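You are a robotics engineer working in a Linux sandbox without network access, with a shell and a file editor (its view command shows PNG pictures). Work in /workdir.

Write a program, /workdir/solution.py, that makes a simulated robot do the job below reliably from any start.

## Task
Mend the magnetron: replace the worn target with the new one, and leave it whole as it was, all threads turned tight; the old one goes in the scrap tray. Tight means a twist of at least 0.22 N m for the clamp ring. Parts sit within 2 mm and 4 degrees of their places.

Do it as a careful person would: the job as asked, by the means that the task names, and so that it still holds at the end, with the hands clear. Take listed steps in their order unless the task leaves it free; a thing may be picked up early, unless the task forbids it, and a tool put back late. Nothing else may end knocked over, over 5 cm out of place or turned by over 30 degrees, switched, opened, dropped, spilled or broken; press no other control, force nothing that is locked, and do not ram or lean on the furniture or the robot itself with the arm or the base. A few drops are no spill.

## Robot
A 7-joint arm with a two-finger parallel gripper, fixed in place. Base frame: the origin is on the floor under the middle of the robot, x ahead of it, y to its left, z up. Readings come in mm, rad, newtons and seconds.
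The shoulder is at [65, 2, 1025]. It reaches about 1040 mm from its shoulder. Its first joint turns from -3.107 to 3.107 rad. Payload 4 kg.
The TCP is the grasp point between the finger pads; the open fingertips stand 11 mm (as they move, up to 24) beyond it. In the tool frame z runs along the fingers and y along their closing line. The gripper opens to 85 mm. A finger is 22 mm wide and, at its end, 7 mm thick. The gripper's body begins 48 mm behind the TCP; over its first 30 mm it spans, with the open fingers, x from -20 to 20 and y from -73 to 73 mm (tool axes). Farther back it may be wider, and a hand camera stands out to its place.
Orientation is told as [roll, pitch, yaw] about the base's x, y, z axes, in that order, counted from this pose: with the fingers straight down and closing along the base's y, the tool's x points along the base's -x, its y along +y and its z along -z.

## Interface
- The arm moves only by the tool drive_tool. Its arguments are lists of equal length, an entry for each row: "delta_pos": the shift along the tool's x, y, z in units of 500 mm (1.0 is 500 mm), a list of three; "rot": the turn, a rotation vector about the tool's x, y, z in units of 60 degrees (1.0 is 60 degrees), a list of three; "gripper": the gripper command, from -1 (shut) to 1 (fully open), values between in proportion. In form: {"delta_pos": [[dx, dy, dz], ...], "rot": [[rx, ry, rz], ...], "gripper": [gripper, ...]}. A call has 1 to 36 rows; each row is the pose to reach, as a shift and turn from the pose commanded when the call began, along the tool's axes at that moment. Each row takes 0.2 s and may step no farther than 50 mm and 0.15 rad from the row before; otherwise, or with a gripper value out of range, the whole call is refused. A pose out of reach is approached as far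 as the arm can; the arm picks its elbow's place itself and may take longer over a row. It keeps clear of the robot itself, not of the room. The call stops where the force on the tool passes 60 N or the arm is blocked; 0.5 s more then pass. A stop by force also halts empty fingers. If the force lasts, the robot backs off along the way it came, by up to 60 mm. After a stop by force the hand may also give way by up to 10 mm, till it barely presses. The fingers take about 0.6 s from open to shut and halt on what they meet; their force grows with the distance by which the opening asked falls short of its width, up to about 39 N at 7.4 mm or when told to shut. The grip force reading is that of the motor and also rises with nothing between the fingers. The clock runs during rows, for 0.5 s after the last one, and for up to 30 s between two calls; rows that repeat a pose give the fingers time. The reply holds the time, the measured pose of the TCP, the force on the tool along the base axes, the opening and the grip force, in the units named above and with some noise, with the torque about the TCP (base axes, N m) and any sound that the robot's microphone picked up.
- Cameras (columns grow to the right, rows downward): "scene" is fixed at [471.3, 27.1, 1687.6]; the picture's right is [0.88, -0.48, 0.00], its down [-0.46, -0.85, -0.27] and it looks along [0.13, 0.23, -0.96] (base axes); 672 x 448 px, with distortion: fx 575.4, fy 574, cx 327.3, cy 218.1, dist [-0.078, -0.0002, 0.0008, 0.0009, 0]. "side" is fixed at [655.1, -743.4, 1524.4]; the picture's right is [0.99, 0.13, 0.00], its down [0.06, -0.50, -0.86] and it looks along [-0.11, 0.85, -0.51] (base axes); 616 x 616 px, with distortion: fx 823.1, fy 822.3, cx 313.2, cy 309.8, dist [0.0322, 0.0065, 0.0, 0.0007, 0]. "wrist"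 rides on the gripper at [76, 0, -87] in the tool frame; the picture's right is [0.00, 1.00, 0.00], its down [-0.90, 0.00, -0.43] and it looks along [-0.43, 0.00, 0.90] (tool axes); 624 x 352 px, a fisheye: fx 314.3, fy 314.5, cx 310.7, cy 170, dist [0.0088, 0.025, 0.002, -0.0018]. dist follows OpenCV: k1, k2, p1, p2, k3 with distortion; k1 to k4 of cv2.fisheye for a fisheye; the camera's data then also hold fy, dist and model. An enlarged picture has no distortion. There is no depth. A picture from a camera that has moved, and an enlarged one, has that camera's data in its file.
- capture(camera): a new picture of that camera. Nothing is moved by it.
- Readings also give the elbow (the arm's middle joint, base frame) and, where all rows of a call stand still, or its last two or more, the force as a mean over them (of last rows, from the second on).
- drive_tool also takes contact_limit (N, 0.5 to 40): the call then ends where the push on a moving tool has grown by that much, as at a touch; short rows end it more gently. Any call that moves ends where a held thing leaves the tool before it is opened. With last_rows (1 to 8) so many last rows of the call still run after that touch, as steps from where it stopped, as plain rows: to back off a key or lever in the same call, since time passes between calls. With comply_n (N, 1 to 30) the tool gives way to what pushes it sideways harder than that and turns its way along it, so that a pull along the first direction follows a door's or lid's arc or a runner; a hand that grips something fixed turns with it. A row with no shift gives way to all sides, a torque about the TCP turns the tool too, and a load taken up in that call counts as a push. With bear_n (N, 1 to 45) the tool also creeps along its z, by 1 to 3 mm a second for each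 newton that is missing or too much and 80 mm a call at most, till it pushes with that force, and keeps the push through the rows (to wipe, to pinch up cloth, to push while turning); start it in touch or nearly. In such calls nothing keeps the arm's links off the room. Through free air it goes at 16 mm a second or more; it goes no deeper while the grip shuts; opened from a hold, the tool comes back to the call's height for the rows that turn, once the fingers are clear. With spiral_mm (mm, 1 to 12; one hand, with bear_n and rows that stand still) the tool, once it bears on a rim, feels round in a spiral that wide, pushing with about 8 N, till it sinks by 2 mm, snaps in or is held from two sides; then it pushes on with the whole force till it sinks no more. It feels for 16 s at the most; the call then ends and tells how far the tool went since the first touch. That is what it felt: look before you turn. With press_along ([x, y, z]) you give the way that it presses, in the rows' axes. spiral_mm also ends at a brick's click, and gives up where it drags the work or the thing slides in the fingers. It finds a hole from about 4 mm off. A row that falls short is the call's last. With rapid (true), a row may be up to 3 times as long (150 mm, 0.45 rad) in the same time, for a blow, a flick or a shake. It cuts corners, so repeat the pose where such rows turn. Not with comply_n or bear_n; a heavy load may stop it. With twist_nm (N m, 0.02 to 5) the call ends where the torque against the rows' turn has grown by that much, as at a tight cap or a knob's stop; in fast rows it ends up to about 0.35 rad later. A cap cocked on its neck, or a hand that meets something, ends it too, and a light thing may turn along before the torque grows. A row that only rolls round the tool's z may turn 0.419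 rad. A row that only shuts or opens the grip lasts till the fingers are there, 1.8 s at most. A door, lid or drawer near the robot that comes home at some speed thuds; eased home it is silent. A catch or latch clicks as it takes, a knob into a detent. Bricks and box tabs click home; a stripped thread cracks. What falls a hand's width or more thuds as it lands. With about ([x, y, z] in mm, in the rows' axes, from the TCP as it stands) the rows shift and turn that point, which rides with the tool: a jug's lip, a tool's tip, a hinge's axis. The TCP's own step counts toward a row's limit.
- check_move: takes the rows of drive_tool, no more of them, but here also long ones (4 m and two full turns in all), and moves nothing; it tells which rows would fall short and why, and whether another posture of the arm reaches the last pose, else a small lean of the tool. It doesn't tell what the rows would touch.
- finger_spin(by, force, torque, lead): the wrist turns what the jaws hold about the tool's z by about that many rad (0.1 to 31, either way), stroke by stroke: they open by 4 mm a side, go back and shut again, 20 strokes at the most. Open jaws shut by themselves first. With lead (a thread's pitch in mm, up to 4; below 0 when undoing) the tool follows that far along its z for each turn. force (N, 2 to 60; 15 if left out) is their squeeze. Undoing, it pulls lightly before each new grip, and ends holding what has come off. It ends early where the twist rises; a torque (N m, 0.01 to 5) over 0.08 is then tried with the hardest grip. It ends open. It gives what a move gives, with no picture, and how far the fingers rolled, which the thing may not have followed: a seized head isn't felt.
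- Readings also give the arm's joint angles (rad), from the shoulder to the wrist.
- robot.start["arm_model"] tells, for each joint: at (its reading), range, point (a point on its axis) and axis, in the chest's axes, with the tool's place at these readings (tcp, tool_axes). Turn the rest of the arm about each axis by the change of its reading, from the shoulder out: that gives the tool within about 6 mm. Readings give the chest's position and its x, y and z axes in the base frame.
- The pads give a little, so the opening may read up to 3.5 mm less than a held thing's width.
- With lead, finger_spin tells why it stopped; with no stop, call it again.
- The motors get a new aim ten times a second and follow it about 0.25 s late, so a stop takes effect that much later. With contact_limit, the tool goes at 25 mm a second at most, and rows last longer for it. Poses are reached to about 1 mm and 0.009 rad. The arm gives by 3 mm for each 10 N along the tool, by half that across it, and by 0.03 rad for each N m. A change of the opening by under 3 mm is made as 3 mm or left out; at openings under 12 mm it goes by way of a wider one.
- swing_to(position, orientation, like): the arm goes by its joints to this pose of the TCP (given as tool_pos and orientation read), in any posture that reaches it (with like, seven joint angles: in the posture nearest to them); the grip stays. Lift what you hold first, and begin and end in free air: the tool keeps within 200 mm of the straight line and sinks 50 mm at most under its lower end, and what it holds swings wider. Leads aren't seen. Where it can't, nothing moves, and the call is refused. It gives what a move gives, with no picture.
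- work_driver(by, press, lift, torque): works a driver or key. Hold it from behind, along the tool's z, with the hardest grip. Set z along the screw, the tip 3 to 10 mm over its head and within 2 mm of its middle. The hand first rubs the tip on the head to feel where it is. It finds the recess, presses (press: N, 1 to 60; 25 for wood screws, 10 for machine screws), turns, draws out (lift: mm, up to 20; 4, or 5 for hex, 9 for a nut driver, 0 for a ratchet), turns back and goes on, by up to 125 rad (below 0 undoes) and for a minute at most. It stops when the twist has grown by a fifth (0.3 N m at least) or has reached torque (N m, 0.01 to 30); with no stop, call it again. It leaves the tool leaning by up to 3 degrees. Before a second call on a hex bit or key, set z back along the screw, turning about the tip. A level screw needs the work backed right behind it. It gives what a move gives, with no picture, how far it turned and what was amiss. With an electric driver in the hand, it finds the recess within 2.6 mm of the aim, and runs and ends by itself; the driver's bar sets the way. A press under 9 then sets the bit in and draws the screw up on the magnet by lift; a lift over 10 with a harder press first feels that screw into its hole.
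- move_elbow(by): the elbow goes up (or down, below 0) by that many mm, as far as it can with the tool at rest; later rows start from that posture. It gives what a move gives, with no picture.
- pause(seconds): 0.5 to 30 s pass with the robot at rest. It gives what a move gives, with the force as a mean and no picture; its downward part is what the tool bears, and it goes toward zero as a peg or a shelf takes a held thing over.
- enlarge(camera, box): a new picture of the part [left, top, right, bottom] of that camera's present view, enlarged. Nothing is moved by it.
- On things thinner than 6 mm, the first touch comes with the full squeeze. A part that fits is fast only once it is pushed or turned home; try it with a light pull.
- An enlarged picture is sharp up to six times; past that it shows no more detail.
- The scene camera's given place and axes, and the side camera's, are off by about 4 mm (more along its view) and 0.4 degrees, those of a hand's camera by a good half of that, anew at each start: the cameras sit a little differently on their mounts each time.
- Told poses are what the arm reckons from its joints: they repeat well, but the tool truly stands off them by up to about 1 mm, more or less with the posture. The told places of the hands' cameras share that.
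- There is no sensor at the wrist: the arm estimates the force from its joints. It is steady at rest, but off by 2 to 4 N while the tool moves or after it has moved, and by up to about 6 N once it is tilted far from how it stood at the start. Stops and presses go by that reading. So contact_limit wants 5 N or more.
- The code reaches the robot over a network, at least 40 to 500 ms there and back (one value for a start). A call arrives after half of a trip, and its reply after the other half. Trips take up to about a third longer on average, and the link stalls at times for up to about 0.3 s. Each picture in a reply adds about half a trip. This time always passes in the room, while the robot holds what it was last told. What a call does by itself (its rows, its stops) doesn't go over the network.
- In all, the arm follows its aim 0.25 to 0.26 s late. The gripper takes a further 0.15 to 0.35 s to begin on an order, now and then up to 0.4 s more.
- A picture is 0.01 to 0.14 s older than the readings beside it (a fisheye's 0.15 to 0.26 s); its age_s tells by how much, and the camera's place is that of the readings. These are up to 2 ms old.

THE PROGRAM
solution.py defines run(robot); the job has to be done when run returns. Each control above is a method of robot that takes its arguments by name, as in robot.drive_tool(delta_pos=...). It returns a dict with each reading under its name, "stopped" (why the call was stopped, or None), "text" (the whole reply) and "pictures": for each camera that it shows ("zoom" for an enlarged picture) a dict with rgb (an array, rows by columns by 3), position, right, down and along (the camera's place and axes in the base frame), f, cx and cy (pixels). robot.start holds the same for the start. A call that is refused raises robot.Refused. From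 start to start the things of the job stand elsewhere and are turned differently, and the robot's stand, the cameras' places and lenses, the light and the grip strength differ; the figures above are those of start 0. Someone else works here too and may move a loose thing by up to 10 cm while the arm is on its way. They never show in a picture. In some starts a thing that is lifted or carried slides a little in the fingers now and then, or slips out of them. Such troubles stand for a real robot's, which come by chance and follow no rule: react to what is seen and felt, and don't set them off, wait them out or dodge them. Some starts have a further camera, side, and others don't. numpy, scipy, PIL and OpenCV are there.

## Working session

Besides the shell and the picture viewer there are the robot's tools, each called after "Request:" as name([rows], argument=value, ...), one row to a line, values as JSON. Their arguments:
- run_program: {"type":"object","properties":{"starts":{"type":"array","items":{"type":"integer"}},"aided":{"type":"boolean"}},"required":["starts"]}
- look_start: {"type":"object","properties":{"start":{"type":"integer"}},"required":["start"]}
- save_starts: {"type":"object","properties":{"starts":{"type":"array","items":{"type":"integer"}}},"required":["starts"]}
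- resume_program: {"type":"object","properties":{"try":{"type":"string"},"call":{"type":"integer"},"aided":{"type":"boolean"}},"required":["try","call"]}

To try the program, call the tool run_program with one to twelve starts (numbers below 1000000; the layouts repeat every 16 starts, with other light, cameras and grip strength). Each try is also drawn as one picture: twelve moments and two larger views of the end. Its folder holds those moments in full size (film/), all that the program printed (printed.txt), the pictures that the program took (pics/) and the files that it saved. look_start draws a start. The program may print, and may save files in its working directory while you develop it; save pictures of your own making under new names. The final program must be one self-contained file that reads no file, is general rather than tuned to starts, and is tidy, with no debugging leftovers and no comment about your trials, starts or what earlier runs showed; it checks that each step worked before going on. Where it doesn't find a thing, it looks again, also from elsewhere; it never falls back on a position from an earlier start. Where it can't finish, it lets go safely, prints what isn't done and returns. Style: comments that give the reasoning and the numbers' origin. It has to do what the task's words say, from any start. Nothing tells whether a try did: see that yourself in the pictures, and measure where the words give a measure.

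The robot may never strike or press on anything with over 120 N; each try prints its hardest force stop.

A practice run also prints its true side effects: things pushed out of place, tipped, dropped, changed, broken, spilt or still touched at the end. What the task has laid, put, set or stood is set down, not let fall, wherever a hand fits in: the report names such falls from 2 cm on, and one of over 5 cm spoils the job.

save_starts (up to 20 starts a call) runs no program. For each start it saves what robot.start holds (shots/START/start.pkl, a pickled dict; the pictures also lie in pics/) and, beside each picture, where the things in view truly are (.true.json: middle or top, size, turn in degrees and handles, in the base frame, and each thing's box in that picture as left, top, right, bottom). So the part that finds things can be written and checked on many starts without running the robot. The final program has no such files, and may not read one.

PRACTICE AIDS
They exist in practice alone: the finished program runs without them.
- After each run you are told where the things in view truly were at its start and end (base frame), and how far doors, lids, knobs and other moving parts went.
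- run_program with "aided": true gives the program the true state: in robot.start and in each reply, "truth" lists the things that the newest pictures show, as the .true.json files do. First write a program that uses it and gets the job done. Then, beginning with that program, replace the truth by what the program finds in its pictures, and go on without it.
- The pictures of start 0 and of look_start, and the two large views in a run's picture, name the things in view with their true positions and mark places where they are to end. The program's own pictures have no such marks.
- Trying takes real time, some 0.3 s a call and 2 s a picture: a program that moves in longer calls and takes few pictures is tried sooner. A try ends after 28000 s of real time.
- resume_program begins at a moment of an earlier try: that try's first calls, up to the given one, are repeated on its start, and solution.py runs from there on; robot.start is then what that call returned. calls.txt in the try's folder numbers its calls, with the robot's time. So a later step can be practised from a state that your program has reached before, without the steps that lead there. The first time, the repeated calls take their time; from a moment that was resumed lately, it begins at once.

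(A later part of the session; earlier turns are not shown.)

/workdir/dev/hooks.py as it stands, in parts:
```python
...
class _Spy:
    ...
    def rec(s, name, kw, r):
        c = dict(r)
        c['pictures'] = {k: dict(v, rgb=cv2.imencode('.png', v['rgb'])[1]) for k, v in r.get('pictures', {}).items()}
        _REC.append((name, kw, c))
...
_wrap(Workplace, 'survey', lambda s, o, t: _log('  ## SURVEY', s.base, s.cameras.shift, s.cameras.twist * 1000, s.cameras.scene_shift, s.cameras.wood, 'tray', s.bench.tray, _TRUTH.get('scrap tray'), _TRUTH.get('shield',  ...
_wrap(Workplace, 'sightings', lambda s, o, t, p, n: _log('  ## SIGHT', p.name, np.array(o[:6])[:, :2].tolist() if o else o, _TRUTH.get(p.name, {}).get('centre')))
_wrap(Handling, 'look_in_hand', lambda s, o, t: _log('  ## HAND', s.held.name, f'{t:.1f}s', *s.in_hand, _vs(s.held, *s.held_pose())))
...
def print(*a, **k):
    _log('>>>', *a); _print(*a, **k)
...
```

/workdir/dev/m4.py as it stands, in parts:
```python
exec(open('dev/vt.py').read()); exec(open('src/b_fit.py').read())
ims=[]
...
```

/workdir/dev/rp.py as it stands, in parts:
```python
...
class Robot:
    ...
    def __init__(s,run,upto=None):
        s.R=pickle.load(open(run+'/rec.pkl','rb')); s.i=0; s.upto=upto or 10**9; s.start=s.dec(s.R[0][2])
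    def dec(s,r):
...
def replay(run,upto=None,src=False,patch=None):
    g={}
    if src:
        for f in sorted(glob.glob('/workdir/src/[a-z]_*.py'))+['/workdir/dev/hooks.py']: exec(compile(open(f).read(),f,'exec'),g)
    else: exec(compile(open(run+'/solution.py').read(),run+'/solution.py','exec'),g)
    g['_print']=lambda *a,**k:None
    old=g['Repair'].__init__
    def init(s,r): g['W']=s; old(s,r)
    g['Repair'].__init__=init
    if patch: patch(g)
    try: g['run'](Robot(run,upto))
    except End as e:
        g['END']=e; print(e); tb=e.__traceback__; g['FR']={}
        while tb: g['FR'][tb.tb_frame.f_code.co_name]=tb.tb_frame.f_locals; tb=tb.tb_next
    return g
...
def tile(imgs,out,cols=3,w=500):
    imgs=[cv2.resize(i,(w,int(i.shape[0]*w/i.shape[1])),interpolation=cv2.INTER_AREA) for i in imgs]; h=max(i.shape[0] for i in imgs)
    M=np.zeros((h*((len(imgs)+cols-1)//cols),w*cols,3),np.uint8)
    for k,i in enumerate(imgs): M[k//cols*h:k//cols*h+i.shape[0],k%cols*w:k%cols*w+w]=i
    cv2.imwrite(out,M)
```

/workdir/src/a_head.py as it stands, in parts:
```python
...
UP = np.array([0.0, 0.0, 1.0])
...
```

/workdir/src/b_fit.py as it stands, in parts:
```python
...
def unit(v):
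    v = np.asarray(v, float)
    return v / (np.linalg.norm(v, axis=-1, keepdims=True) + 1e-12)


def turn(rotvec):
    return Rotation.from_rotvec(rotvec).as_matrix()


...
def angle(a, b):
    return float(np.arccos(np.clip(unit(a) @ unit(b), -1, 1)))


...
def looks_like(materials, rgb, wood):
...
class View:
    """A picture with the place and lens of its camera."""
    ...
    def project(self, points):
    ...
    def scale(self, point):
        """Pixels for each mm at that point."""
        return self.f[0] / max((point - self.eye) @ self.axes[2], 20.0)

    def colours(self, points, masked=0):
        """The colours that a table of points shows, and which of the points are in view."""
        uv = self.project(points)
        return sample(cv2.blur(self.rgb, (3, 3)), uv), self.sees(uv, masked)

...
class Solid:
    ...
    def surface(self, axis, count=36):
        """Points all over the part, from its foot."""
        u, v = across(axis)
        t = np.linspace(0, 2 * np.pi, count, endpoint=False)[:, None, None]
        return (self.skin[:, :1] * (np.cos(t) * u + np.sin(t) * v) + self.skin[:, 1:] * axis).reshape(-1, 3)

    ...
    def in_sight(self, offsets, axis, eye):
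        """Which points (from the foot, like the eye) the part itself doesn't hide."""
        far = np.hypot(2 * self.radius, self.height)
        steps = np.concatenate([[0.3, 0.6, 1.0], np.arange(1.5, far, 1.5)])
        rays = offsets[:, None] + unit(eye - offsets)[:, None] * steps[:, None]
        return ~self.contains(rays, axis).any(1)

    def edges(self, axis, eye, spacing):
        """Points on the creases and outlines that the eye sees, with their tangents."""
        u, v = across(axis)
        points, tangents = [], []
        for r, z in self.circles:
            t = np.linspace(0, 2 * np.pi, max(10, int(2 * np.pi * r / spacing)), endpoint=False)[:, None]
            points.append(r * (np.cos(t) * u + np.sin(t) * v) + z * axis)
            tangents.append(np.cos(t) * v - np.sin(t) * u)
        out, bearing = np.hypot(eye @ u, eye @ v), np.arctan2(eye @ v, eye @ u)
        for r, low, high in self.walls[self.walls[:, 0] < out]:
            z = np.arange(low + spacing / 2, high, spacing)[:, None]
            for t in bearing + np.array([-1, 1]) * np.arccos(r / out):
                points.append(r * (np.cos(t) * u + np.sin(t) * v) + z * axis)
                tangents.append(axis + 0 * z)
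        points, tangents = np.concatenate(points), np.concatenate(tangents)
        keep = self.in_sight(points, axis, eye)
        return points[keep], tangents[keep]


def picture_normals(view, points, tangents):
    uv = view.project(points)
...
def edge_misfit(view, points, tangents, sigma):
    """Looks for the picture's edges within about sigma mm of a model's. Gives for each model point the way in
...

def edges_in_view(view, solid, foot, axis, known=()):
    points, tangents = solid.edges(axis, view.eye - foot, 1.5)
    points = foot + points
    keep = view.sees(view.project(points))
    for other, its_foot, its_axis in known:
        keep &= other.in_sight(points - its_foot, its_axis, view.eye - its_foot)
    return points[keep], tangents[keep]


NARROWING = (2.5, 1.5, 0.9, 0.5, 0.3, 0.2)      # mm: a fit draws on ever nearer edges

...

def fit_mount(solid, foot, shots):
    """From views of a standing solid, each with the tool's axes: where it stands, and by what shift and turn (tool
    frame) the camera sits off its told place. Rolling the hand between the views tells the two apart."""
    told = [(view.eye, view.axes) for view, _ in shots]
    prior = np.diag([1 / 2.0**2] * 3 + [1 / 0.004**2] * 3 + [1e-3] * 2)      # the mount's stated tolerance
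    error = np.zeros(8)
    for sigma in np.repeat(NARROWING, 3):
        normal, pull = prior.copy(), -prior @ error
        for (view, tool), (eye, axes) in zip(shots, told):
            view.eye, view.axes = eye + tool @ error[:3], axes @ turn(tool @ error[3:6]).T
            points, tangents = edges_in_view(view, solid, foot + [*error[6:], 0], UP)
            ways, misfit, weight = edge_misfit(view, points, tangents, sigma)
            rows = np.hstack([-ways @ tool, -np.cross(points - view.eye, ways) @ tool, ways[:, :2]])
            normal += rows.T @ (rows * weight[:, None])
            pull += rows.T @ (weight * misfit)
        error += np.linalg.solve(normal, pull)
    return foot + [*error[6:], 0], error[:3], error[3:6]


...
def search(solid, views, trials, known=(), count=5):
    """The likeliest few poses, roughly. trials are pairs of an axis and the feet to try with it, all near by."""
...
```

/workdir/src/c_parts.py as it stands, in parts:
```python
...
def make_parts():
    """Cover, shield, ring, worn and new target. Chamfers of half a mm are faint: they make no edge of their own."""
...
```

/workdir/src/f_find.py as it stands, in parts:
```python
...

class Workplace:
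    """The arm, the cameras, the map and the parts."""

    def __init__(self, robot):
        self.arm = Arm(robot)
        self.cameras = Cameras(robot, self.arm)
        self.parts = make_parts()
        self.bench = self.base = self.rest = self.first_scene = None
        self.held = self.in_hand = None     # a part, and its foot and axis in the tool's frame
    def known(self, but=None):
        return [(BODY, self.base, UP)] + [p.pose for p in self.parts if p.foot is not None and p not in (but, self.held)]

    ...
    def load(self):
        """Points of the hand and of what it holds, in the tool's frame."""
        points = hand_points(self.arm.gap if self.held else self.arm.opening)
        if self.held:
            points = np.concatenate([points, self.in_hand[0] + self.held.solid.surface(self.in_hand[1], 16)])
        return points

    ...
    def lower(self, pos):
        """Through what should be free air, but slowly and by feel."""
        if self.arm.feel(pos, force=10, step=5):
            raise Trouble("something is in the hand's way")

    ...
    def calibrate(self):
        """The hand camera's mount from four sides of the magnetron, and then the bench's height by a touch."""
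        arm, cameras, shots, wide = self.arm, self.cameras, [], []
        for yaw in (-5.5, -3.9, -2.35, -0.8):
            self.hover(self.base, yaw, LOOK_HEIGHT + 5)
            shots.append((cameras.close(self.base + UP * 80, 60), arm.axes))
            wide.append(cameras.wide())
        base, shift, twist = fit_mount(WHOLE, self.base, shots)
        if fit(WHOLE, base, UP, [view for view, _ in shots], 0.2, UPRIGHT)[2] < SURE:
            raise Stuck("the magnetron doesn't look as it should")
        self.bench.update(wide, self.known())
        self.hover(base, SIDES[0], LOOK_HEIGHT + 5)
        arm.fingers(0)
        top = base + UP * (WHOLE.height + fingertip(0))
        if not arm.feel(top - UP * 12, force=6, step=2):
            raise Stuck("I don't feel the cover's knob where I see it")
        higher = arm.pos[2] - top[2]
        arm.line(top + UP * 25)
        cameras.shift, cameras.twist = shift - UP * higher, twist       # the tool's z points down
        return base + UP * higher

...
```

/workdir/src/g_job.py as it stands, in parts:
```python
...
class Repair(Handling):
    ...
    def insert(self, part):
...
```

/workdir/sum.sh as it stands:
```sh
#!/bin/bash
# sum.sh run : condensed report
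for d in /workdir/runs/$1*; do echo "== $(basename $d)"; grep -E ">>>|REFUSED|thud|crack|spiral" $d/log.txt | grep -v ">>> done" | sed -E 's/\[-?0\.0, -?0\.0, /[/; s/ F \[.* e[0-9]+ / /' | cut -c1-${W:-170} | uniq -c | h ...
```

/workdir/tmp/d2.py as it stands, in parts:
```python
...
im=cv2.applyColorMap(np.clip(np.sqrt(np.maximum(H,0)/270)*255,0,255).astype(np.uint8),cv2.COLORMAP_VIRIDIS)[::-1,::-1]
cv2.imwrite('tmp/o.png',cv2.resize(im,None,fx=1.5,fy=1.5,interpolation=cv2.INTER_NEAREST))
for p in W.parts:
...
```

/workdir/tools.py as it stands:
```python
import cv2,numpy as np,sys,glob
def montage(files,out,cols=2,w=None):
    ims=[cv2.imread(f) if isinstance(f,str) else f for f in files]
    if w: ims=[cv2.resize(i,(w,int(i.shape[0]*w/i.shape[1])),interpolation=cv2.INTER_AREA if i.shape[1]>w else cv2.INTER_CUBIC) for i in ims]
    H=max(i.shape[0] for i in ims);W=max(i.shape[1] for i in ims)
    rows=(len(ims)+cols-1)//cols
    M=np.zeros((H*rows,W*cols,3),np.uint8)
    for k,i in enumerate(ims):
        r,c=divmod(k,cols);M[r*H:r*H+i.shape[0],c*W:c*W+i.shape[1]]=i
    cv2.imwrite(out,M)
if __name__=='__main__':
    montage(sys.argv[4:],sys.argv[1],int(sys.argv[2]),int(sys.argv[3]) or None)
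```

Request:
run_program(starts=[2,5,10], aided=true)

```text
start 2: the program ran to its end; ended at 839 s after 534 calls; force stops 0; side effects: none; picture: runs/020_start2/film.png
truly, at the start (base frame, mm): new target middle [400.0, 678.0, 747.0], turned 170.0 degrees; shield middle [452.0, 410.0, 808.0], turned -45.0 degrees; dust cover middle [452.0, 410.0, 842.0], turned -45.0 degrees; scrap tray top [622.0, 340.0, 744.0], turned -45.0 degrees; scrap tray middle [622.0, 340.0, 750.0], turned -45.0 degrees
truly, at the end (base frame, mm): new target middle [453.0, 410.0, 817.0], turned 146.0 degrees; shield middle [452.0, 410.0, 808.0], turned -62.0 degrees; dust cover middle [452.0, 410.0, 842.0], turned -61.0 degrees; worn target middle [623.0, 339.0, 751.0], turned -90.0 degrees; scrap tray top [622.0, 340.0, 744.0], turned -45.0 degrees; scrap tray middle [622.0, 340.0, 750.0], turned -45.0 degrees; magnetron leaflet middle [680.0, 662.0, 873.0], turned -43.0 degrees; white specimen carton inner wall middle [153.0, 632.0, 741.0], turned to 0.0 degrees (shut 90.0, open 0.0); white specimen carton wall top middle [134.0, 651.0, 741.0], turned to 0.0 degrees (shut 90.0, open 0.0)
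truly, parts that move: white specimen carton inner wall turns from 90 (shut) to 0 (open) degrees: 0 at the start, 0 to 0 on the way, 0 at the end; white specimen carton wall top turns from 90 (shut) to 0 (open) degrees: 0 at the start, 0 to 0 on the way, 0 at the end; white specimen carton right front ear turns from 90 (shut) to 0 (open) degrees: -0 at the start, -0 to -0 on the way, -0 at the end; white specimen carton front wall turns from 90 (shut) to 0 (open) degrees: -0 at the start, -0 to -0 on the way, -0 at the end; white specimen carton left front ear turns from 90 (shut) to 0 (open) degrees: -0 at the start, -0 to -0 on the way, -0 at the end; white specimen carton right side turns from 90 (shut) to 0 (open) degrees: -0 at the start, -0 to -0 on the way, -0 at the end; white specimen carton left side turns from 90 (shut) to 0 (open) degrees: -0 at the start, -0 to -0 on the way, -0 at the end
done: find the magnetron
done: find the new target
done: take the dust cover off
done: take the shield off
done: unscrew the clamp ring
done: put the worn target in the scrap tray
done: fit the new target
clamp ring: the clamp ring isn't where it was
clamp ring: tight after 3.1 turns, at 1.13 N m
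done: screw the clamp ring tight
done: press the shield on
done: press the dust cover on

start 5: the program ran to its end; ended at 889 s after 559 calls; force stops 0; side effects: none; picture: runs/020_start5/film.png
truly, at the start (base frame, mm): new target middle [559.0, 415.0, 748.0], turned -131.0 degrees; shield middle [523.0, 481.0, 808.0], turned -45.0 degrees; dust cover middle [523.0, 481.0, 842.0], turned -45.0 degrees; scrap tray top [693.0, 410.0, 744.0], turned -45.0 degrees
truly, at the end (base frame, mm): new target middle [523.0, 481.0, 817.0], turned -121.0 degrees; shield middle [523.0, 481.0, 808.0], turned -35.0 degrees; dust cover middle [523.0, 481.0, 842.0], turned -53.0 degrees; worn target middle [693.0, 409.0, 751.0], turned -178.0 degrees; scrap tray top [693.0, 411.0, 744.0], turned -45.0 degrees; scrap tray middle [693.0, 411.0, 750.0], turned -45.0 degrees; magnetron leaflet middle [672.0, 684.0, 873.0], turned -46.0 degrees; white specimen carton inner wall middle [224.0, 702.0, 741.0], turned to 0.0 degrees (shut 90.0, open 0.0); white specimen carton wall top middle [205.0, 721.0, 741.0], turned to 0.0 degrees (shut 90.0, open 0.0)
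truly, parts that move: white specimen carton inner wall turns from 90 (shut) to 0 (open) degrees: 0 at the start, 0 to 0 on the way, 0 at the end; white specimen carton wall top turns from 90 (shut) to 0 (open) degrees: 0 at the start, 0 to 0 on the way, 0 at the end; white specimen carton right front ear turns from 90 (shut) to 0 (open) degrees: -0 at the start, -0 to -0 on the way, -0 at the end; white specimen carton front wall turns from 90 (shut) to 0 (open) degrees: -0 at the start, -0 to -0 on the way, -0 at the end; white specimen carton left front ear turns from 90 (shut) to 0 (open) degrees: -0 at the start, -0 to -0 on the way, -0 at the end; white specimen carton right side turns from 90 (shut) to 0 (open) degrees: -0 at the start, -0 to -0 on the way, -0 at the end; white specimen carton left side turns from 90 (shut) to 0 (open) degrees: -0 at the start, -0 to -0 on the way, -0 at the end
done: find the magnetron
done: find the new target
done: take the dust cover off
done: take the shield off
done: unscrew the clamp ring
worn target: it slipped out of the fingers
done: put the worn target in the scrap tray
done: fit the new target
clamp ring: tight after 3.0 turns, at 0.59 N m
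done: screw the clamp ring tight
done: press the shield on
done: press the dust cover on

start 10: the program ran to its end; ended at 844 s after 503 calls; force stops 0; side effects: none; picture: runs/020_start10/film.png
truly, at the start (base frame, mm): new target middle [579.0, -108.0, 748.0], turned 65.0 degrees; shield middle [560.0, -30.0, 808.0], turned -90.0 degrees; dust cover middle [560.0, -30.0, 842.0], turned -90.0 degrees; scrap tray top [630.0, -200.0, 744.0], turned -90.0 degrees; white specimen carton inner wall middle [505.0, 338.0, 741.0], turned to 0.0 degrees (shut 90.0, open 0.0); white specimen carton wall top middle [505.0, 365.0, 741.0], turned to 0.0 degrees (shut 90.0, open 0.0); white specimen carton left front ear middle [400.0, 391.0, 741.0], turned to -0.0 degrees (shut 90.0, open 0.0); white specimen carton front wall middle [505.0, 392.0, 741.0], turned to -0.0 degrees (shut 90.0, open 0.0)
truly, at the end (base frame, mm): new target middle [560.0, -30.0, 817.0], turned 109.0 degrees; shield middle [560.0, -30.0, 808.0], turned -62.0 degrees; dust cover middle [560.0, -30.0, 842.0], turned -70.0 degrees; worn target middle [631.0, -199.0, 751.0], turned -150.0 degrees; scrap tray top [630.0, -200.0, 744.0], turned -90.0 degrees; scrap tray middle [630.0, -200.0, 750.0], turned -90.0 degrees; magnetron leaflet middle [857.0, 59.0, 873.0], turned -83.0 degrees; white specimen carton inner wall middle [505.0, 338.0, 741.0], turned to 0.0 degrees (shut 90.0, open 0.0); white specimen carton wall top middle [505.0, 365.0, 741.0], turned to 0.0 degrees (shut 90.0, open 0.0)
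truly, parts that move: white specimen carton inner wall turns from 90 (shut) to 0 (open) degrees: 0 at the start, 0 to 0 on the way, 0 at the end; white specimen carton wall top turns from 90 (shut) to 0 (open) degrees: 0 at the start, 0 to 0 on the way, 0 at the end; white specimen carton left front ear turns from 90 (shut) to 0 (open) degrees: -0 at the start, -0 to -0 on the way, -0 at the end; white specimen carton front wall turns from 90 (shut) to 0 (open) degrees: -0 at the start, -0 to -0 on the way, -0 at the end; white specimen carton right front ear turns from 90 (shut) to 0 (open) degrees: -0 at the start, -0 to -0 on the way, -0 at the end; white specimen carton right side turns from 90 (shut) to 0 (open) degrees: -0 at the start, -0 to -0 on the way, -0 at the end
done: find the magnetron
done: find the new target
done: take the dust cover off
done: take the shield off
done: unscrew the clamp ring
done: put the worn target in the scrap tray
done: fit the new target
clamp ring: tight after 3.1 turns, at 0.58 N m
done: screw the clamp ring tight
done: press the shield on
done: press the dust cover on
```

```bash
cd /workdir; ./sum.sh 020
```

```text
== 020_start10
      1 >>> clamp ring: tight after 3.1 turns, at 0.58 N m
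10
== 020_start2
      1 >>> clamp ring: the clamp ring isn't where it was
      1 >>> clamp ring: tight after 3.1 turns, at 1.13 N m
10
== 020_start5
      1 >>> worn target: it slipped out of the fingers
      1 >>> clamp ring: tight after 3.0 turns, at 0.59 N m
10
```

View /workdir/runs/020_start5/film.png

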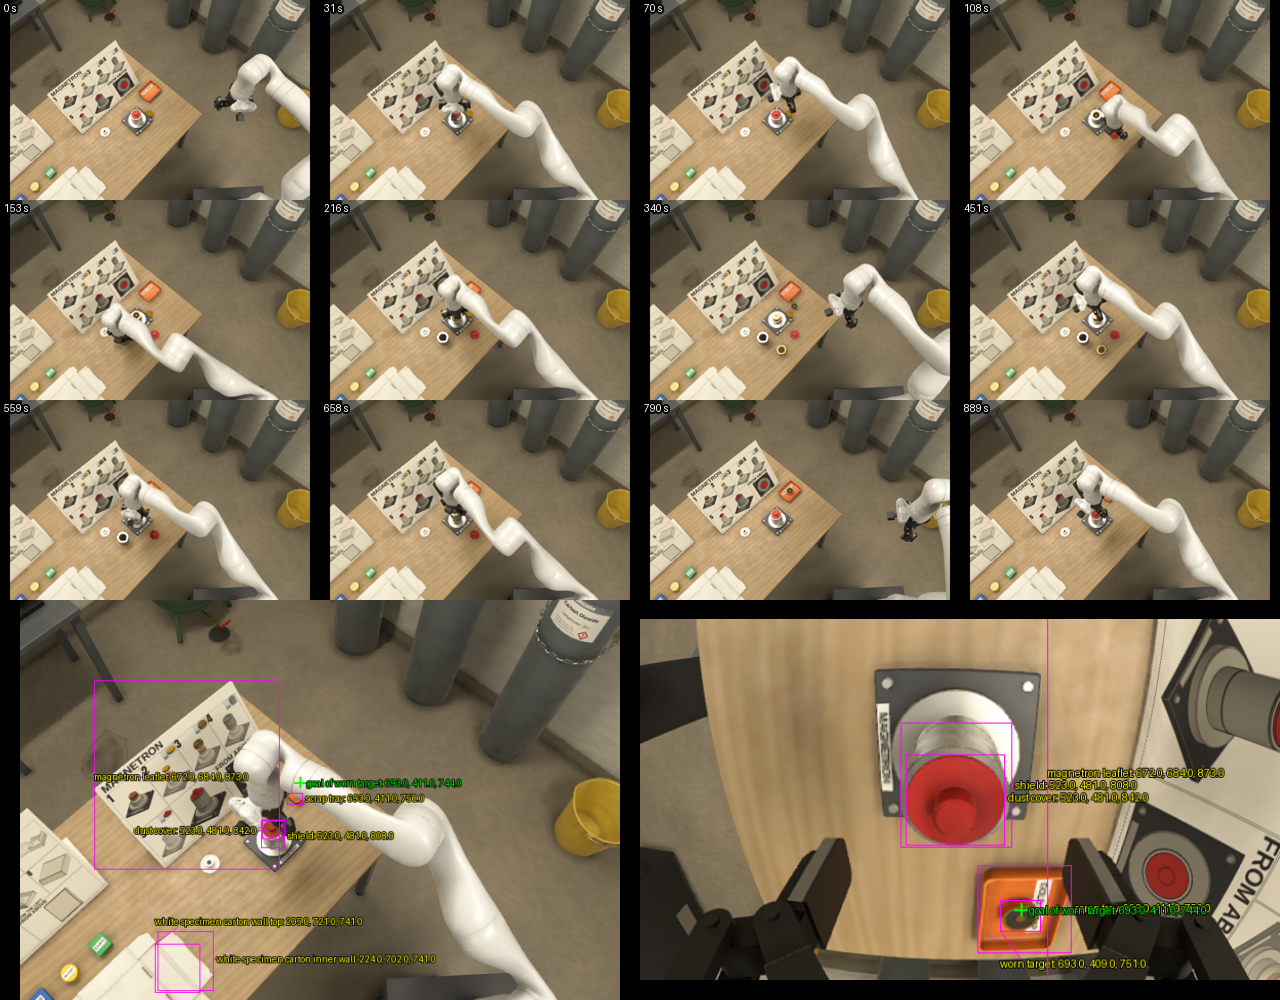

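```bash
cd /workdir && cp -r src tmp/src_v1; grep -B7 -A12 "isn't where" runs/020_start2/log.txt | grep -E "fit|PIN|>>>|SIGHT" | cut -c1-150; for s in 2 5 10; do grep -B8 "tight after" runs/020_start$s/log.txt | grep roll | sed -E 's/.*roll ([0-9]+).* \[[-0-9.]+, [-0-9.]+, ([-0-9.]+)\] F .* Tz ([-0-9.]+) g ([0-9.]+) .* e[0-9]+ ?(.{0,18}).*/\1r y\2 T\3 g\4 \5/' | tr '\n' '|'; echo; done; grep -B5 -A22 "slipped" runs/020_start5/log.txt | grep -E "fit|PIN|>>>|SIGHT|travel.*stopped|feel|HAND" | cut -c1-190
```

```text
     fit clamp ring found 0.00 sure 0.00 [515.52 292.61 739.96] [-0.  0.  1.]
  ## PIN clamp ring False 0.1s
>>> clamp ring: the clamp ring isn't where it was
     fit clamp ring found 0.00 sure 0.00 [514.19 299.05 726.48] [-0.01  0.04  1.  ]
  ## PIN clamp ring False 0.1s
     fit clamp ring found 0.59 sure 0.59 [466.36 257.71 739.91] [0. 0. 1.]
1r y-2.5 T0.25 g47.6 |1r y-2.54 T0.12 g47.2 |1r y-2.56 T0.5 g46.8 |1r y-2.6 T0.58 g46.8 |29r y-2.74 T-0.53 g46.8 stopped in row 4: |1r y-2.74 T0.79 g46.8 |1r y-2.76 T0.97 g46.8 |1r y-2.79 T1.22 g46.8 |
9r y-0.24 T0.01 g61.7 |29r y-1.63 T0.0 g47.3 |29r y-2.45 T-0.14 g46.8 stopped in row 18:|1r y-2.46 T0.36 g46.8 |1r y-2.49 T0.51 g46.8 |1r y-2.53 T0.59 g46.8 |
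29r y-2.52 T0.08 g48.0 |29r y2.9 T-0.44 g46.7 stopped in row 20:|1r y2.9 T0.47 g46.7 |1r y2.86 T0.64 g46.7 |1r y2.83 T0.4 g46.7 |1r y2.8 T0.69 g46.7 |1r y2.76 T0.66 g47.4 |
210 t316 set_down>carry>travel 11 [620.3, 438.5, 854.7] [0.04, 0.1, -1.39] F [0.0, -0.3, 1.6] Tz -0.05 g 7.9 j3 -0.2 j7 1.1 e1212 stopped in row 6: the held thing left the tool; the commande
>>> worn target: it slipped out of the fingers
     fit worn target found 0.11 sure 0.00 [624.66 449.68 756.05] [ 0.6  -0.63  0.5 ]
  ## PIN worn target False 0.1s
     fit worn target found 0.19 sure 0.19 [594.58 393.16 757.95] [0.19 0.   0.98]
     fit worn target found 0.20 sure 0.20 [596.98 395.35 756.65] [-0.03 -0.18  0.98]
     fit worn target found 0.21 sure 0.21 [594.31 394.45 757.54] [ 0.22 -0.17  0.96]
     fit worn target found 0.22 sure 0.22 [596.97 394.95 756.22] [-0.02 -0.12  0.99]
     fit worn target found 0.17 sure 0.17 [596.11 386.16 761.61] [0.01 0.76 0.65]
  ## PIN worn target False 0.4s
     fit worn target found 0.21 sure 0.21 [599.22 393.74 773.29] [-0.39 -0.06 -0.92]
     fit worn target found 0.22 sure 0.22 [595.58 392.77 755.85] [ 0.13 -0.04  0.99]
     fit worn target found 0.40 sure 0.40 [669.57 439.29 771.69] [-0.69  0.69  0.23]
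```

```bash
cd /workdir && cat > dev/st.py <<'E'
"""st.py run... : looks per try"""
import sys,glob,re,collections
good=collections.defaultdict(list)
for run in sys.argv[1:]:
  for d in sorted(glob.glob('/workdir/runs/'+run+'*')):
    out=[];fits=[]
    for l in open(d+'/log.txt'):
        m=re.match(r'\s+fit (.*) found ([\d.]+) sure ([\d.]+)',l)
        if m: fits.append((float(m[2]),float(m[3])))
        m=re.match(r'\s+## PIN (.*?) (True|False)',l)
        if m:
            k=m[1].replace('dust cover','C').replace('shield','S').replace('clamp ring','R').replace('worn target','W').replace('new target','N')
            if m[2]=='True':
                good[k].append(max(f[1] for f in fits)); e=re.search(r'err \[(.*?)\]',l)
                bad=e and max(abs(float(x)) for x in e[1].split())>2.2
                out.append(k+('!ERR' if bad else ''))
            else: f=max(fits or [(0,0)]); out.append(f'{k.lower()}{f[0]*100:.0f}'+('x' if f[1]==0 and f[0]>0.4 else ''))
            fits=[]
        if '## SIGHT' in l: out.append('SIGHT')
        if l.startswith('>>>'): out.append('|' if 'done' in l[:9] else '['+l.split(':')[-1].strip()[:16]+']')
    print(d.split('/')[-1],' '.join(out))
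print({k:[sorted(v)[i] for i in (0,len(v)//10,len(v)//2)] for k,v in good.items()})
E
python3 dev/st.py 020
```

```text
020_start10 | SIGHT N | C C C | S S S | R r42 r42 r42 SIGHT R | W W W | N N N | R R R [tight after 3.1 ] R | S S S S | C C C C |
020_start2 | SIGHT n24 n24 N | C C C | S S S | R R | W W W | N N N | R r0 [the clamp ring i] r0 R R R [tight after 3.1 ] r43 r44 r43 SIGHT r13 r33 R | S S S S | C C C C |
020_start5 | SIGHT N | C C C | S S S | R R | W W [it slipped out o] w11 w22 w40 SIGHT W W W | N N N | R R R [tight after 3.0 ] R | S S S S | C C c42 c42 c41 SIGHT c25 c22 c30 c35 c40 c40 C C |
{'N': [0.48, 0.5, 0.55], 'C': [0.48, 0.59, 0.66], 'S': [0.45, 0.48, 0.55], 'R': [0.48, 0.52, 0.58], 'W': [0.55, 0.65, 0.77]}
```

```bash
cd /workdir && mkdir -p tmp/ds && cat > dev/mkds.py <<'E'
"""mkds.py run... : dumps every pin_down (views, candidates, truth) to tmp/ds"""
import sys,os; sys.path.insert(0,'/workdir/dev')
from rp import *
for pat in sys.argv[1:]:
  for run in sorted(glob.glob('/workdir/runs/'+pat+'*')):
    out='/workdir/tmp/ds/'+os.path.basename(run)+'.pkl'
    if os.path.exists(out) or not os.path.exists(run+'/rec.pkl'): continue
    D={}
    def patch(g):
        old=g['Workplace'].judge
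        def judge(s,part,foot,axis,*a):
            views=a[-1]; key=s.arm.robot.n
            if key not in D:
                D[key]=dict(n=key,run=run,part=part.name,base=s.base.copy(),truth=dict(g['_TRUTH']),cands=[],poses={p.name:(p.foot,p.axis) for p in s.parts},
                  views=[dict(png=cv2.imencode('.png',v.rgb)[1],hid=cv2.imencode('.png',v.hidden)[1],eye=v.eye,axes=v.axes,f=v.f,middle=v.middle,wood=v.wood) for v in views])
            D[key]['cands'].append((foot,axis))
            return old(s,part,foot,axis,*a)
        g['Workplace'].judge=judge
    replay(run,patch=patch); pickle.dump(list(D.values()),open(out,'wb')); print(run,len(D))
E
cat > dev/ds.py <<'E'
import numpy as np, cv2, pickle, sys, glob, time
sys.path.insert(0,'/workdir/dev')
from rp import overlay, tile
for f in sorted(glob.glob('/workdir/src/[a-z]_*.py')): exec(compile(open(f).read(),f,'exec'))
np.set_printoptions(precision=2,suppress=True,linewidth=200)
def cases(pat=''):
    for f in sorted(glob.glob('/workdir/tmp/ds/'+pat+'*.pkl')):
        for c in pickle.load(open(f,'rb')): yield c
PARTS=make_parts()
def setup(c):
    W=Workplace.__new__(Workplace); W.parts=PARTS; W.base=c['base']; W.held=None
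    for p in W.parts: p.foot,p.axis=c['poses'][p.name]
    V=[]
    for v in c['views']:
        w=View(dict(rgb=cv2.imdecode(v['png'],1),position=v['eye'],right=v['axes'][0],down=v['axes'][1],along=v['axes'][2],f=v['f'][0],fy=v['f'][1],cx=v['middle'][0],cy=v['middle'][1]),v['wood']); w.hidden=cv2.imdecode(v['hid'],0); V.append(w)
    return W,next(p for p in W.parts if p.name==c['part']),V
def label(c,part,foot,axis):
    t=c['truth'].get(part.name)
    if not t: return None
    d=np.linalg.norm(foot+axis*part.solid.height/2-t['centre']); a=abs(np.degrees(angle(axis,UP))-t['tilt'])
    return 'ok' if d<3 and a<8 else 'near' if d<15 else 'far'
E
time python3 dev/mkds.py 018 019 020; cat > tmp/d3.py <<'E'
import sys; sys.path.insert(0,'dev')
from ds import *
import collections
S=collections.defaultdict(list)
def sc(view,pts,tan,sig):
    moved=np.zeros(3)
    for s in (0.5,0.3,0.3):
        ways,mis,w=edge_misfit(view,pts+moved,tan,s); A=ways@view.axes[:2].T
        moved=moved+np.linalg.solve(A.T@(A*w[:,None])+3*np.eye(2),A.T@(w*mis)-3*view.axes[:2]@moved)@view.axes[:2]
    return [edge_misfit(view,pts+moved,tan,s)[2].mean() for s in sig]
for c in cases():
    W,part,V=setup(c); done=[]
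    for foot,axis in c['cands']:
        if any(np.linalg.norm(foot-f)<1 and angle(axis,a)<0.05 for f,a in done): continue
        done.append((foot,axis)); L=label(c,part,foot,axis)
        if W.judge(part,foot,axis,1,V)==0: L='x'+str(L)
        E=[(v,*edges_in_view(v,part.solid,foot,axis,W.known(part))) for v in V]; E=[e for e in E if len(e[1])>20]
        if not E: continue
        r=np.array([[edge_misfit(*e,0.2)[2].mean()]+sc(*e,(0.2,0.3,0.5)) for e in E])
        S[part.name,L].append([*r.mean(0),*r.min(0)[1:]])
for k in sorted(S):
    a=np.array(S[k]); print(k,len(a),a.min(0) if 'ok' in k[1] else a.max(0))
E
python3 tmp/d3.py
```

```text
/workdir/runs/018_start0 24
/workdir/runs/019_start1 23
/workdir/runs/020_start10 28
/workdir/runs/020_start2 32
/workdir/runs/020_start5 34
('clamp ring', 'far') 12 [0.23 0.24 0.29 0.37 0.22 0.28 0.35]
('clamp ring', 'near') 14 [0.43 0.44 0.55 0.68 0.37 0.48 0.63]
('clamp ring', 'ok') 29 [0.42 0.45 0.59 0.75 0.43 0.57 0.73]
('clamp ring', 'xfar') 58 [0.43 0.44 0.51 0.6  0.38 0.44 0.47]
('clamp ring', 'xnear') 4 [0.32 0.38 0.46 0.56 0.35 0.43 0.54]
('dust cover', 'far') 5 [0.27 0.27 0.35 0.46 0.27 0.35 0.46]
('dust cover', 'near') 5 [0.4  0.41 0.46 0.53 0.32 0.36 0.48]
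('dust cover', 'ok') 28 [0.43 0.6  0.68 0.75 0.58 0.66 0.73]
('dust cover', 'xfar') 93 [0.45 0.46 0.53 0.59 0.41 0.48 0.57]
('dust cover', 'xnear') 5 [0.33 0.34 0.39 0.46 0.33 0.39 0.45]
('new target', 'far') 22 [0.41 0.41 0.46 0.5  0.18 0.24 0.33]
('new target', 'near') 1 [0.42 0.42 0.54 0.71 0.38 0.5  0.65]
('new target', 'ok') 26 [0.44 0.48 0.61 0.76 0.39 0.49 0.68]
('new target', 'xfar') 80 [0.55 0.55 0.62 0.74 0.55 0.62 0.71]
('new target', 'xnear') 1 [0.56 0.56 0.7  0.83 0.48 0.63 0.78]
('shield', 'ok') 30 [0.43 0.51 0.58 0.66 0.49 0.56 0.64]
('worn target', 'far') 10 [0.39 0.39 0.42 0.47 0.16 0.21 0.26]
('worn target', 'ok') 17 [0.55 0.7  0.8  0.89 0.68 0.78 0.88]
('worn target', 'xfar') 1 [0.11 0.11 0.15 0.18 0.05 0.07 0.08]
real	4m19.416s
user	4m18.331s
sys	0m2.656s
```

```bash
cd /workdir && cat > tmp/d4.py <<'E'
import sys; sys.path.insert(0,'dev')
from ds import *
exec(open('tmp/d3.py').read().split('for c in cases')[0].split('import collections')[1].replace('S=collections.defaultdict(list)',''))
A=[]
for c in cases():
    W,part,V=setup(c); done=[]
    for foot,axis in c['cands']:
        if any(np.linalg.norm(foot-f)<1 and angle(axis,a)<0.05 for f,a in done): continue
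        done.append((foot,axis)); L=label(c,part,foot,axis)
        if W.judge(part,foot,axis,1,V)==0: L='x'+str(L)
        E=[(v,*edges_in_view(v,part.solid,foot,axis,W.known(part))) for v in V]; E=[e for e in E if len(e[1])>20]
        if not E: continue
        r=[sc(*e,(0.3,))[0] for e in E]; v,p,t=E[int(np.argmin(r))]
        w=edge_misfit(v,p,t,0.4)[2]; im=(255*(v.rgb[:,:,::-1]/255.)**0.7).astype(np.uint8); k=2; im=cv2.resize(im,None,fx=k,fy=k)
        for q,x in list(zip(v.project(p),w))[::2]: cv2.circle(im,tuple((q*k+.5).round().astype(int).tolist()),1+int(v.scale(foot)>4),(0,int(255*x),int(255*(1-x))),-1)
        u=(v.project(foot+axis*part.solid.height/2)*k).astype(int); h=int(k*(part.solid.radius+12)*v.scale(foot+axis*part.solid.height)); im=np.pad(im,((h,h),(h,h),(0,0)))[max(u[1],0):u[1]+2*h,max(u[0],0):u[0]+2*h]
        im=cv2.resize(im,(330,330),interpolation=cv2.INTER_AREA); cv2.putText(im,f"{c['run'][-7:]}#{c['n']} {L} {np.mean(r):.2f} z{axis[2]:.1f}",(2,14),0,0.5,(255,255,255),1)
        A.append((part.name,L,np.mean(r),im))
pick=lambda n,L,s,k:[a[3] for a in sorted([a for a in A if a[0]==n and a[1]==L],key=lambda a:s*a[2])[:k]]
tile(pick('clamp ring','ok',1,2)+pick('clamp ring','near',-1,1)+pick('clamp ring','xfar',-1,1)+pick('shield','ok',1,2)+pick('dust cover','ok',1,1)+pick('dust cover','xfar',-1,1)+pick('new target','ok',1,1)+pick('new target','near',-1,1)+pick('new target','xnear',-1,1)+pick('new target','xfar',-1,1),'tmp/o.png',4,330)
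E
python3 tmp/d4.py
```

```text
(no output)
```

View /workdir/tmp/o.png

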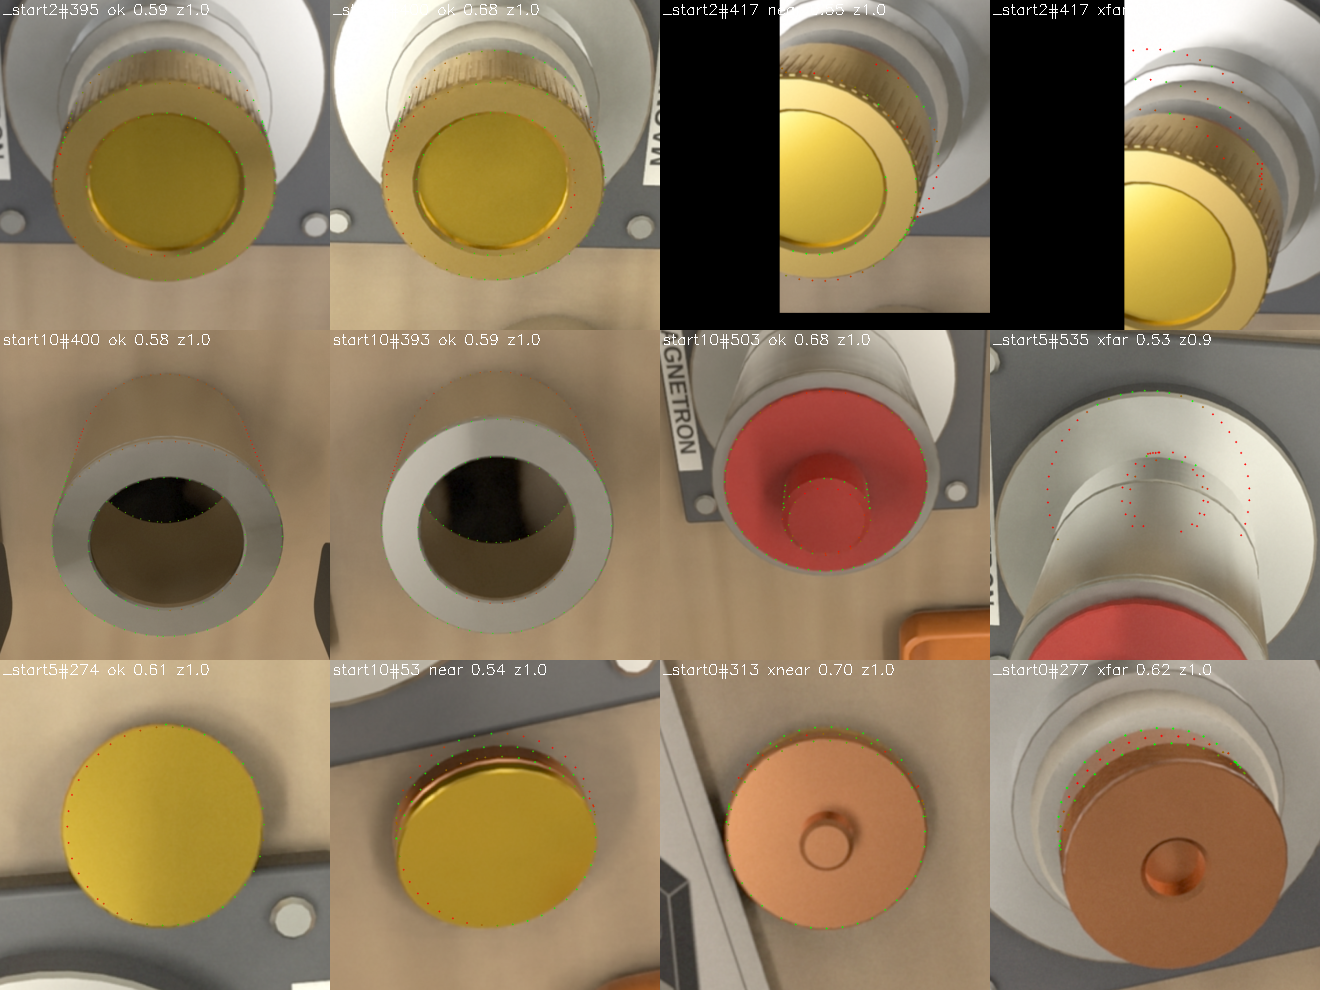

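```bash
cd /workdir && python3 - <<'E'
import re
s=open('src/b_fit.py').read()
a=s.index('NARROWING ='); b=s.index('def fit_mount')
s=s[:a]+'''NARROWING = (2.5, 1.5, 0.9, 0.5, 0.3)       # mm: a fit draws on ever nearer edges


def fit(solid, foot, axis, views, slack=1.5, hold=np.zeros((6, 6)), known=()):
    """Moves a part's pose till its edges lie on those in the views; gives foot, axis and the share of edges found.

    slack is how far off the first guess may be. hold ties shift and turn to that guess, in units of what one edge
    point weighs. known are the poses of other parts, which may hide this one. The arm stands up to a mm off its
    told pose, so each view may shift a little to its side; up or down, the part's distance takes that up."""
    foot, axis = np.array(foot, float), unit(axis)
    hold = np.pad(hold, (0, len(views))) + np.diag([1e-3] * 3 + [1.0] * 3 + [8.0] * len(views))
    moved, shares = np.zeros(len(hold)), [0.0]
    for sigma in (s for s in NARROWING if s <= slack):
        seen = [edges_in_view(view, solid, foot, axis, known) for view in views]
        if min(len(points) for points, *_ in seen) < 20:
            return foot, axis, 0.0
        for _ in range(4):
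            pivot = foot + axis * solid.height / 2
            normal, pull, shares = hold.copy(), -hold @ moved, []
            for view, (points, tangents, shown), own in zip(views, seen, np.eye(len(views))):
                ways, misfit, weight = edge_misfit(view, points + view.axes[0] * (own @ moved[6:]), tangents, sigma)
                rows = np.hstack([ways, np.cross(points - pivot, ways), np.outer(ways @ view.axes[0], own)])
                normal += rows.T @ (rows * weight[:, None])
                pull += rows.T @ (weight * misfit)
                shares.append(weight.mean() * min(shown / 0.6, 1))      # a few edges prove little
            step = np.linalg.solve(normal, pull)
            moved += step
            rot = turn(step[3:6])
            foot, axis = pivot + step[:3] + rot @ (foot - pivot), rot @ axis
            seen = [(pivot + step[:3] + (points - pivot) @ rot.T, tangents @ rot.T, shown)
                    for points, tangents, shown in seen]
            if max(np.abs(step).max(), 20 * np.abs(step[3:6]).max()) < 0.05 * sigma:
                break
    return foot, axis, float(np.mean(shares) + min(shares)) / 2


'''+s[b:]
s=s.replace('''def edges_in_view(view, solid, foot, axis, known=()):
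''','''def edges_in_view(view, solid, foot, axis, known=()):
    """The edge points that the view shows, their tangents, and what share they are of those that face it."""
''').replace("    return points[keep], tangents[keep]\n\n\nNARROWING","    return points[keep], tangents[keep], keep.mean()\n\n\nNARROWING")
s=s.replace("points, tangents = edges_in_view(view, solid, foot + [*error","points, tangents, _ = edges_in_view(view, solid, foot + [*error").replace("np.repeat(NARROWING, 3)","np.repeat(NARROWING + (0.2,), 3)")
open('src/b_fit.py','w').write(s)
E
sed -i 's/\[view for view, _ in shots\], 0.2, UPRIGHT/[view for view, _ in shots], 0.3, UPRIGHT/' src/f_find.py
cat > tmp/d5.py <<'E'
import sys; sys.path.insert(0,'dev')
from ds import *
import collections
S=collections.defaultdict(list); Z=collections.defaultdict(list)
zones={'new target':{'top':(0,18,13.9,15),'under':(0,20,0,10.5)},'worn target':{'groove':(6,14.5,13.9,15),'rim':(15.5,19,13.9,15),'under':(0,20,0,10.5)},'shield':{'top':(20,28,54,56),'wall':(28,29,2,53)},'clamp ring':{'top':(17.5,23.9,22,24),'wall':(23.9,25,2,21)},'dust cover':{'all':(0,30,0,30)}}
M='red orange yellow grey dark glare wood'.split()
for c in cases():
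    W,part,V=setup(c); done=[]
    for foot,axis in c['cands']:
        if any(np.linalg.norm(foot-f)<1 and angle(axis,a)<0.05 for f,a in done): continue
        done.append((foot,axis))
        foot,axis,found=fit(part.solid,foot,axis,V,1.5,known=W.known(part)); L=label(c,part,foot,axis)
        if W.judge(part,foot,axis,1,V)==0: L='x'+str(L)
        S[part.name,L].append(found)
        if L=='ok':
            off=part.solid.surface(axis,24); z=off@axis; r=np.linalg.norm(off-z[:,None]*axis,axis=1)
            for zn,(r0,r1,z0,z1) in zones[part.name].items():
                out=[]
                for v in V:
                    p=off[(r>=r0)&(r<=r1)&(z>=z0)&(z<=z1)]; p=foot+p[part.solid.in_sight(p,axis,v.eye-foot)]
                    for so,at,ax in W.known(part): p=p[so.in_sight(p-at,ax,v.eye-at)] if len(p) else p
                    if len(p)>5: rgb,seen=v.colours(p[None]); out.append(np.array([looks_like(m,rgb,v.wood)[seen] for m in M]))
                if out: Z[part.name,zn,axis[2]>0].append(np.hstack(out).mean(1))
for k in sorted(S):
    a=np.sort(S[k]); print(k,len(a),a[:5] if 'ok' in k[1] else a[::-1][:4])
print(M)
for k in sorted(Z): a=np.array(Z[k]); print(k,len(a),'med',np.median(a,0),'min',a.min(0),'max',a.max(0))
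E
python3 tmp/d5.py
```

```text
('clamp ring', 'far') 11 [0.25 0.24 0.2  0.16]
('clamp ring', 'near') 10 [0.38 0.35 0.25 0.23]
('clamp ring', 'ok') 35 [0.41 0.49 0.54 0.63 0.64]
('clamp ring', 'xfar') 58 [0.43 0.39 0.38 0.37]
('clamp ring', 'xnear') 3 [0.35 0.22 0.21]
('dust cover', 'far') 5 [0.2  0.16 0.15 0.11]
('dust cover', 'near') 5 [0.3  0.3  0.27 0.2 ]
('dust cover', 'ok') 28 [0.51 0.66 0.68 0.69 0.7 ]
('dust cover', 'xfar') 94 [0.48 0.46 0.44 0.36]
('dust cover', 'xnear') 4 [0.39 0.21 0.13 0.11]
('new target', 'far') 21 [0.27 0.26 0.26 0.24]
('new target', 'near') 1 [0.59]
('new target', 'ok') 26 [0.59 0.64 0.65 0.65 0.67]
('new target', 'xfar') 99 [0.35 0.3  0.29 0.29]
('new target', 'xnear') 1 [0.69]
('shield', 'ok') 30 [0.54 0.54 0.54 0.6  0.61]
('worn target', 'far') 10 [0.27 0.21 0.21 0.21]
('worn target', 'ok') 17 [0.79 0.81 0.82 0.86 0.86]
('worn target', 'xfar') 1 [0.18]
['red', 'orange', 'yellow', 'grey', 'dark', 'glare', 'wood']
('clamp ring', 'top', np.True_) 35 med [0.   0.   0.92 0.   0.01 0.   0.03] min [0.   0.   0.86 0.   0.   0.   0.  ] max [0.   0.03 1.   0.03 0.67 0.03 0.11]
('clamp ring', 'wall', np.True_) 35 med [0.   0.   0.76 0.   0.19 0.   0.08] min [0.   0.   0.18 0.   0.01 0.   0.  ] max [0.   0.7  0.94 0.23 0.88 0.   0.64]
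('dust cover', 'all', np.True_) 28 med [0.89 0.05 0.   0.   0.04 0.   0.  ] min [0.79 0.01 0.   0.   0.   0.   0.  ] max [0.96 0.12 0.   0.01 0.49 0.   0.  ]
('new target', 'top', np.True_) 19 med [0. 0. 1. 0. 0. 0. 0.] min [0.   0.   0.38 0.   0.   0.   0.  ] max [0.   0.   1.   0.5  0.49 0.77 0.  ]
('new target', 'under', np.False_) 7 med [0.   0.95 0.02 0.   0.08 0.   0.  ] min [0.   0.94 0.01 0.   0.06 0.   0.  ] max [0.   0.97 0.03 0.   0.12 0.   0.01]
('new target', 'under', np.True_) 19 med [0.   0.43 0.12 0.   0.62 0.   0.05] min [0.   0.19 0.   0.   0.02 0.   0.  ] max [0.   0.98 0.54 0.25 1.   0.   0.27]
('shield', 'top', np.True_) 30 med [0. 0. 0. 1. 0. 0. 0.] min [0. 0. 0. 1. 0. 0. 0.] max [0.   0.   0.   1.   0.48 0.1  0.  ]
('shield', 'wall', np.True_) 30 med [0.   0.   0.   0.92 0.1  0.   0.09] min [0. 0. 0. 0. 0. 0. 0.] max [0.   0.   0.   1.   0.69 0.   1.  ]
('worn target', 'groove', np.True_) 17 med [0.   0.   0.   0.78 1.   0.   0.  ] min [0. 0. 0. 0. 1. 0. 0.] max [0.   0.   0.   0.97 1.   0.   0.  ]
('worn target', 'rim', np.True_) 17 med [0.   0.02 0.81 0.   0.03 0.   0.08] min [0.   0.   0.64 0.   0.   0.   0.02] max [0.   0.35 0.91 0.05 0.75 0.   0.21]
('worn target', 'under', np.True_) 17 med [0.   0.88 0.05 0.   0.18 0.   0.  ] min [0.   0.24 0.   0.   0.   0.   0.  ] max [0.   1.   0.18 0.17 0.91 0.   0.26]
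```

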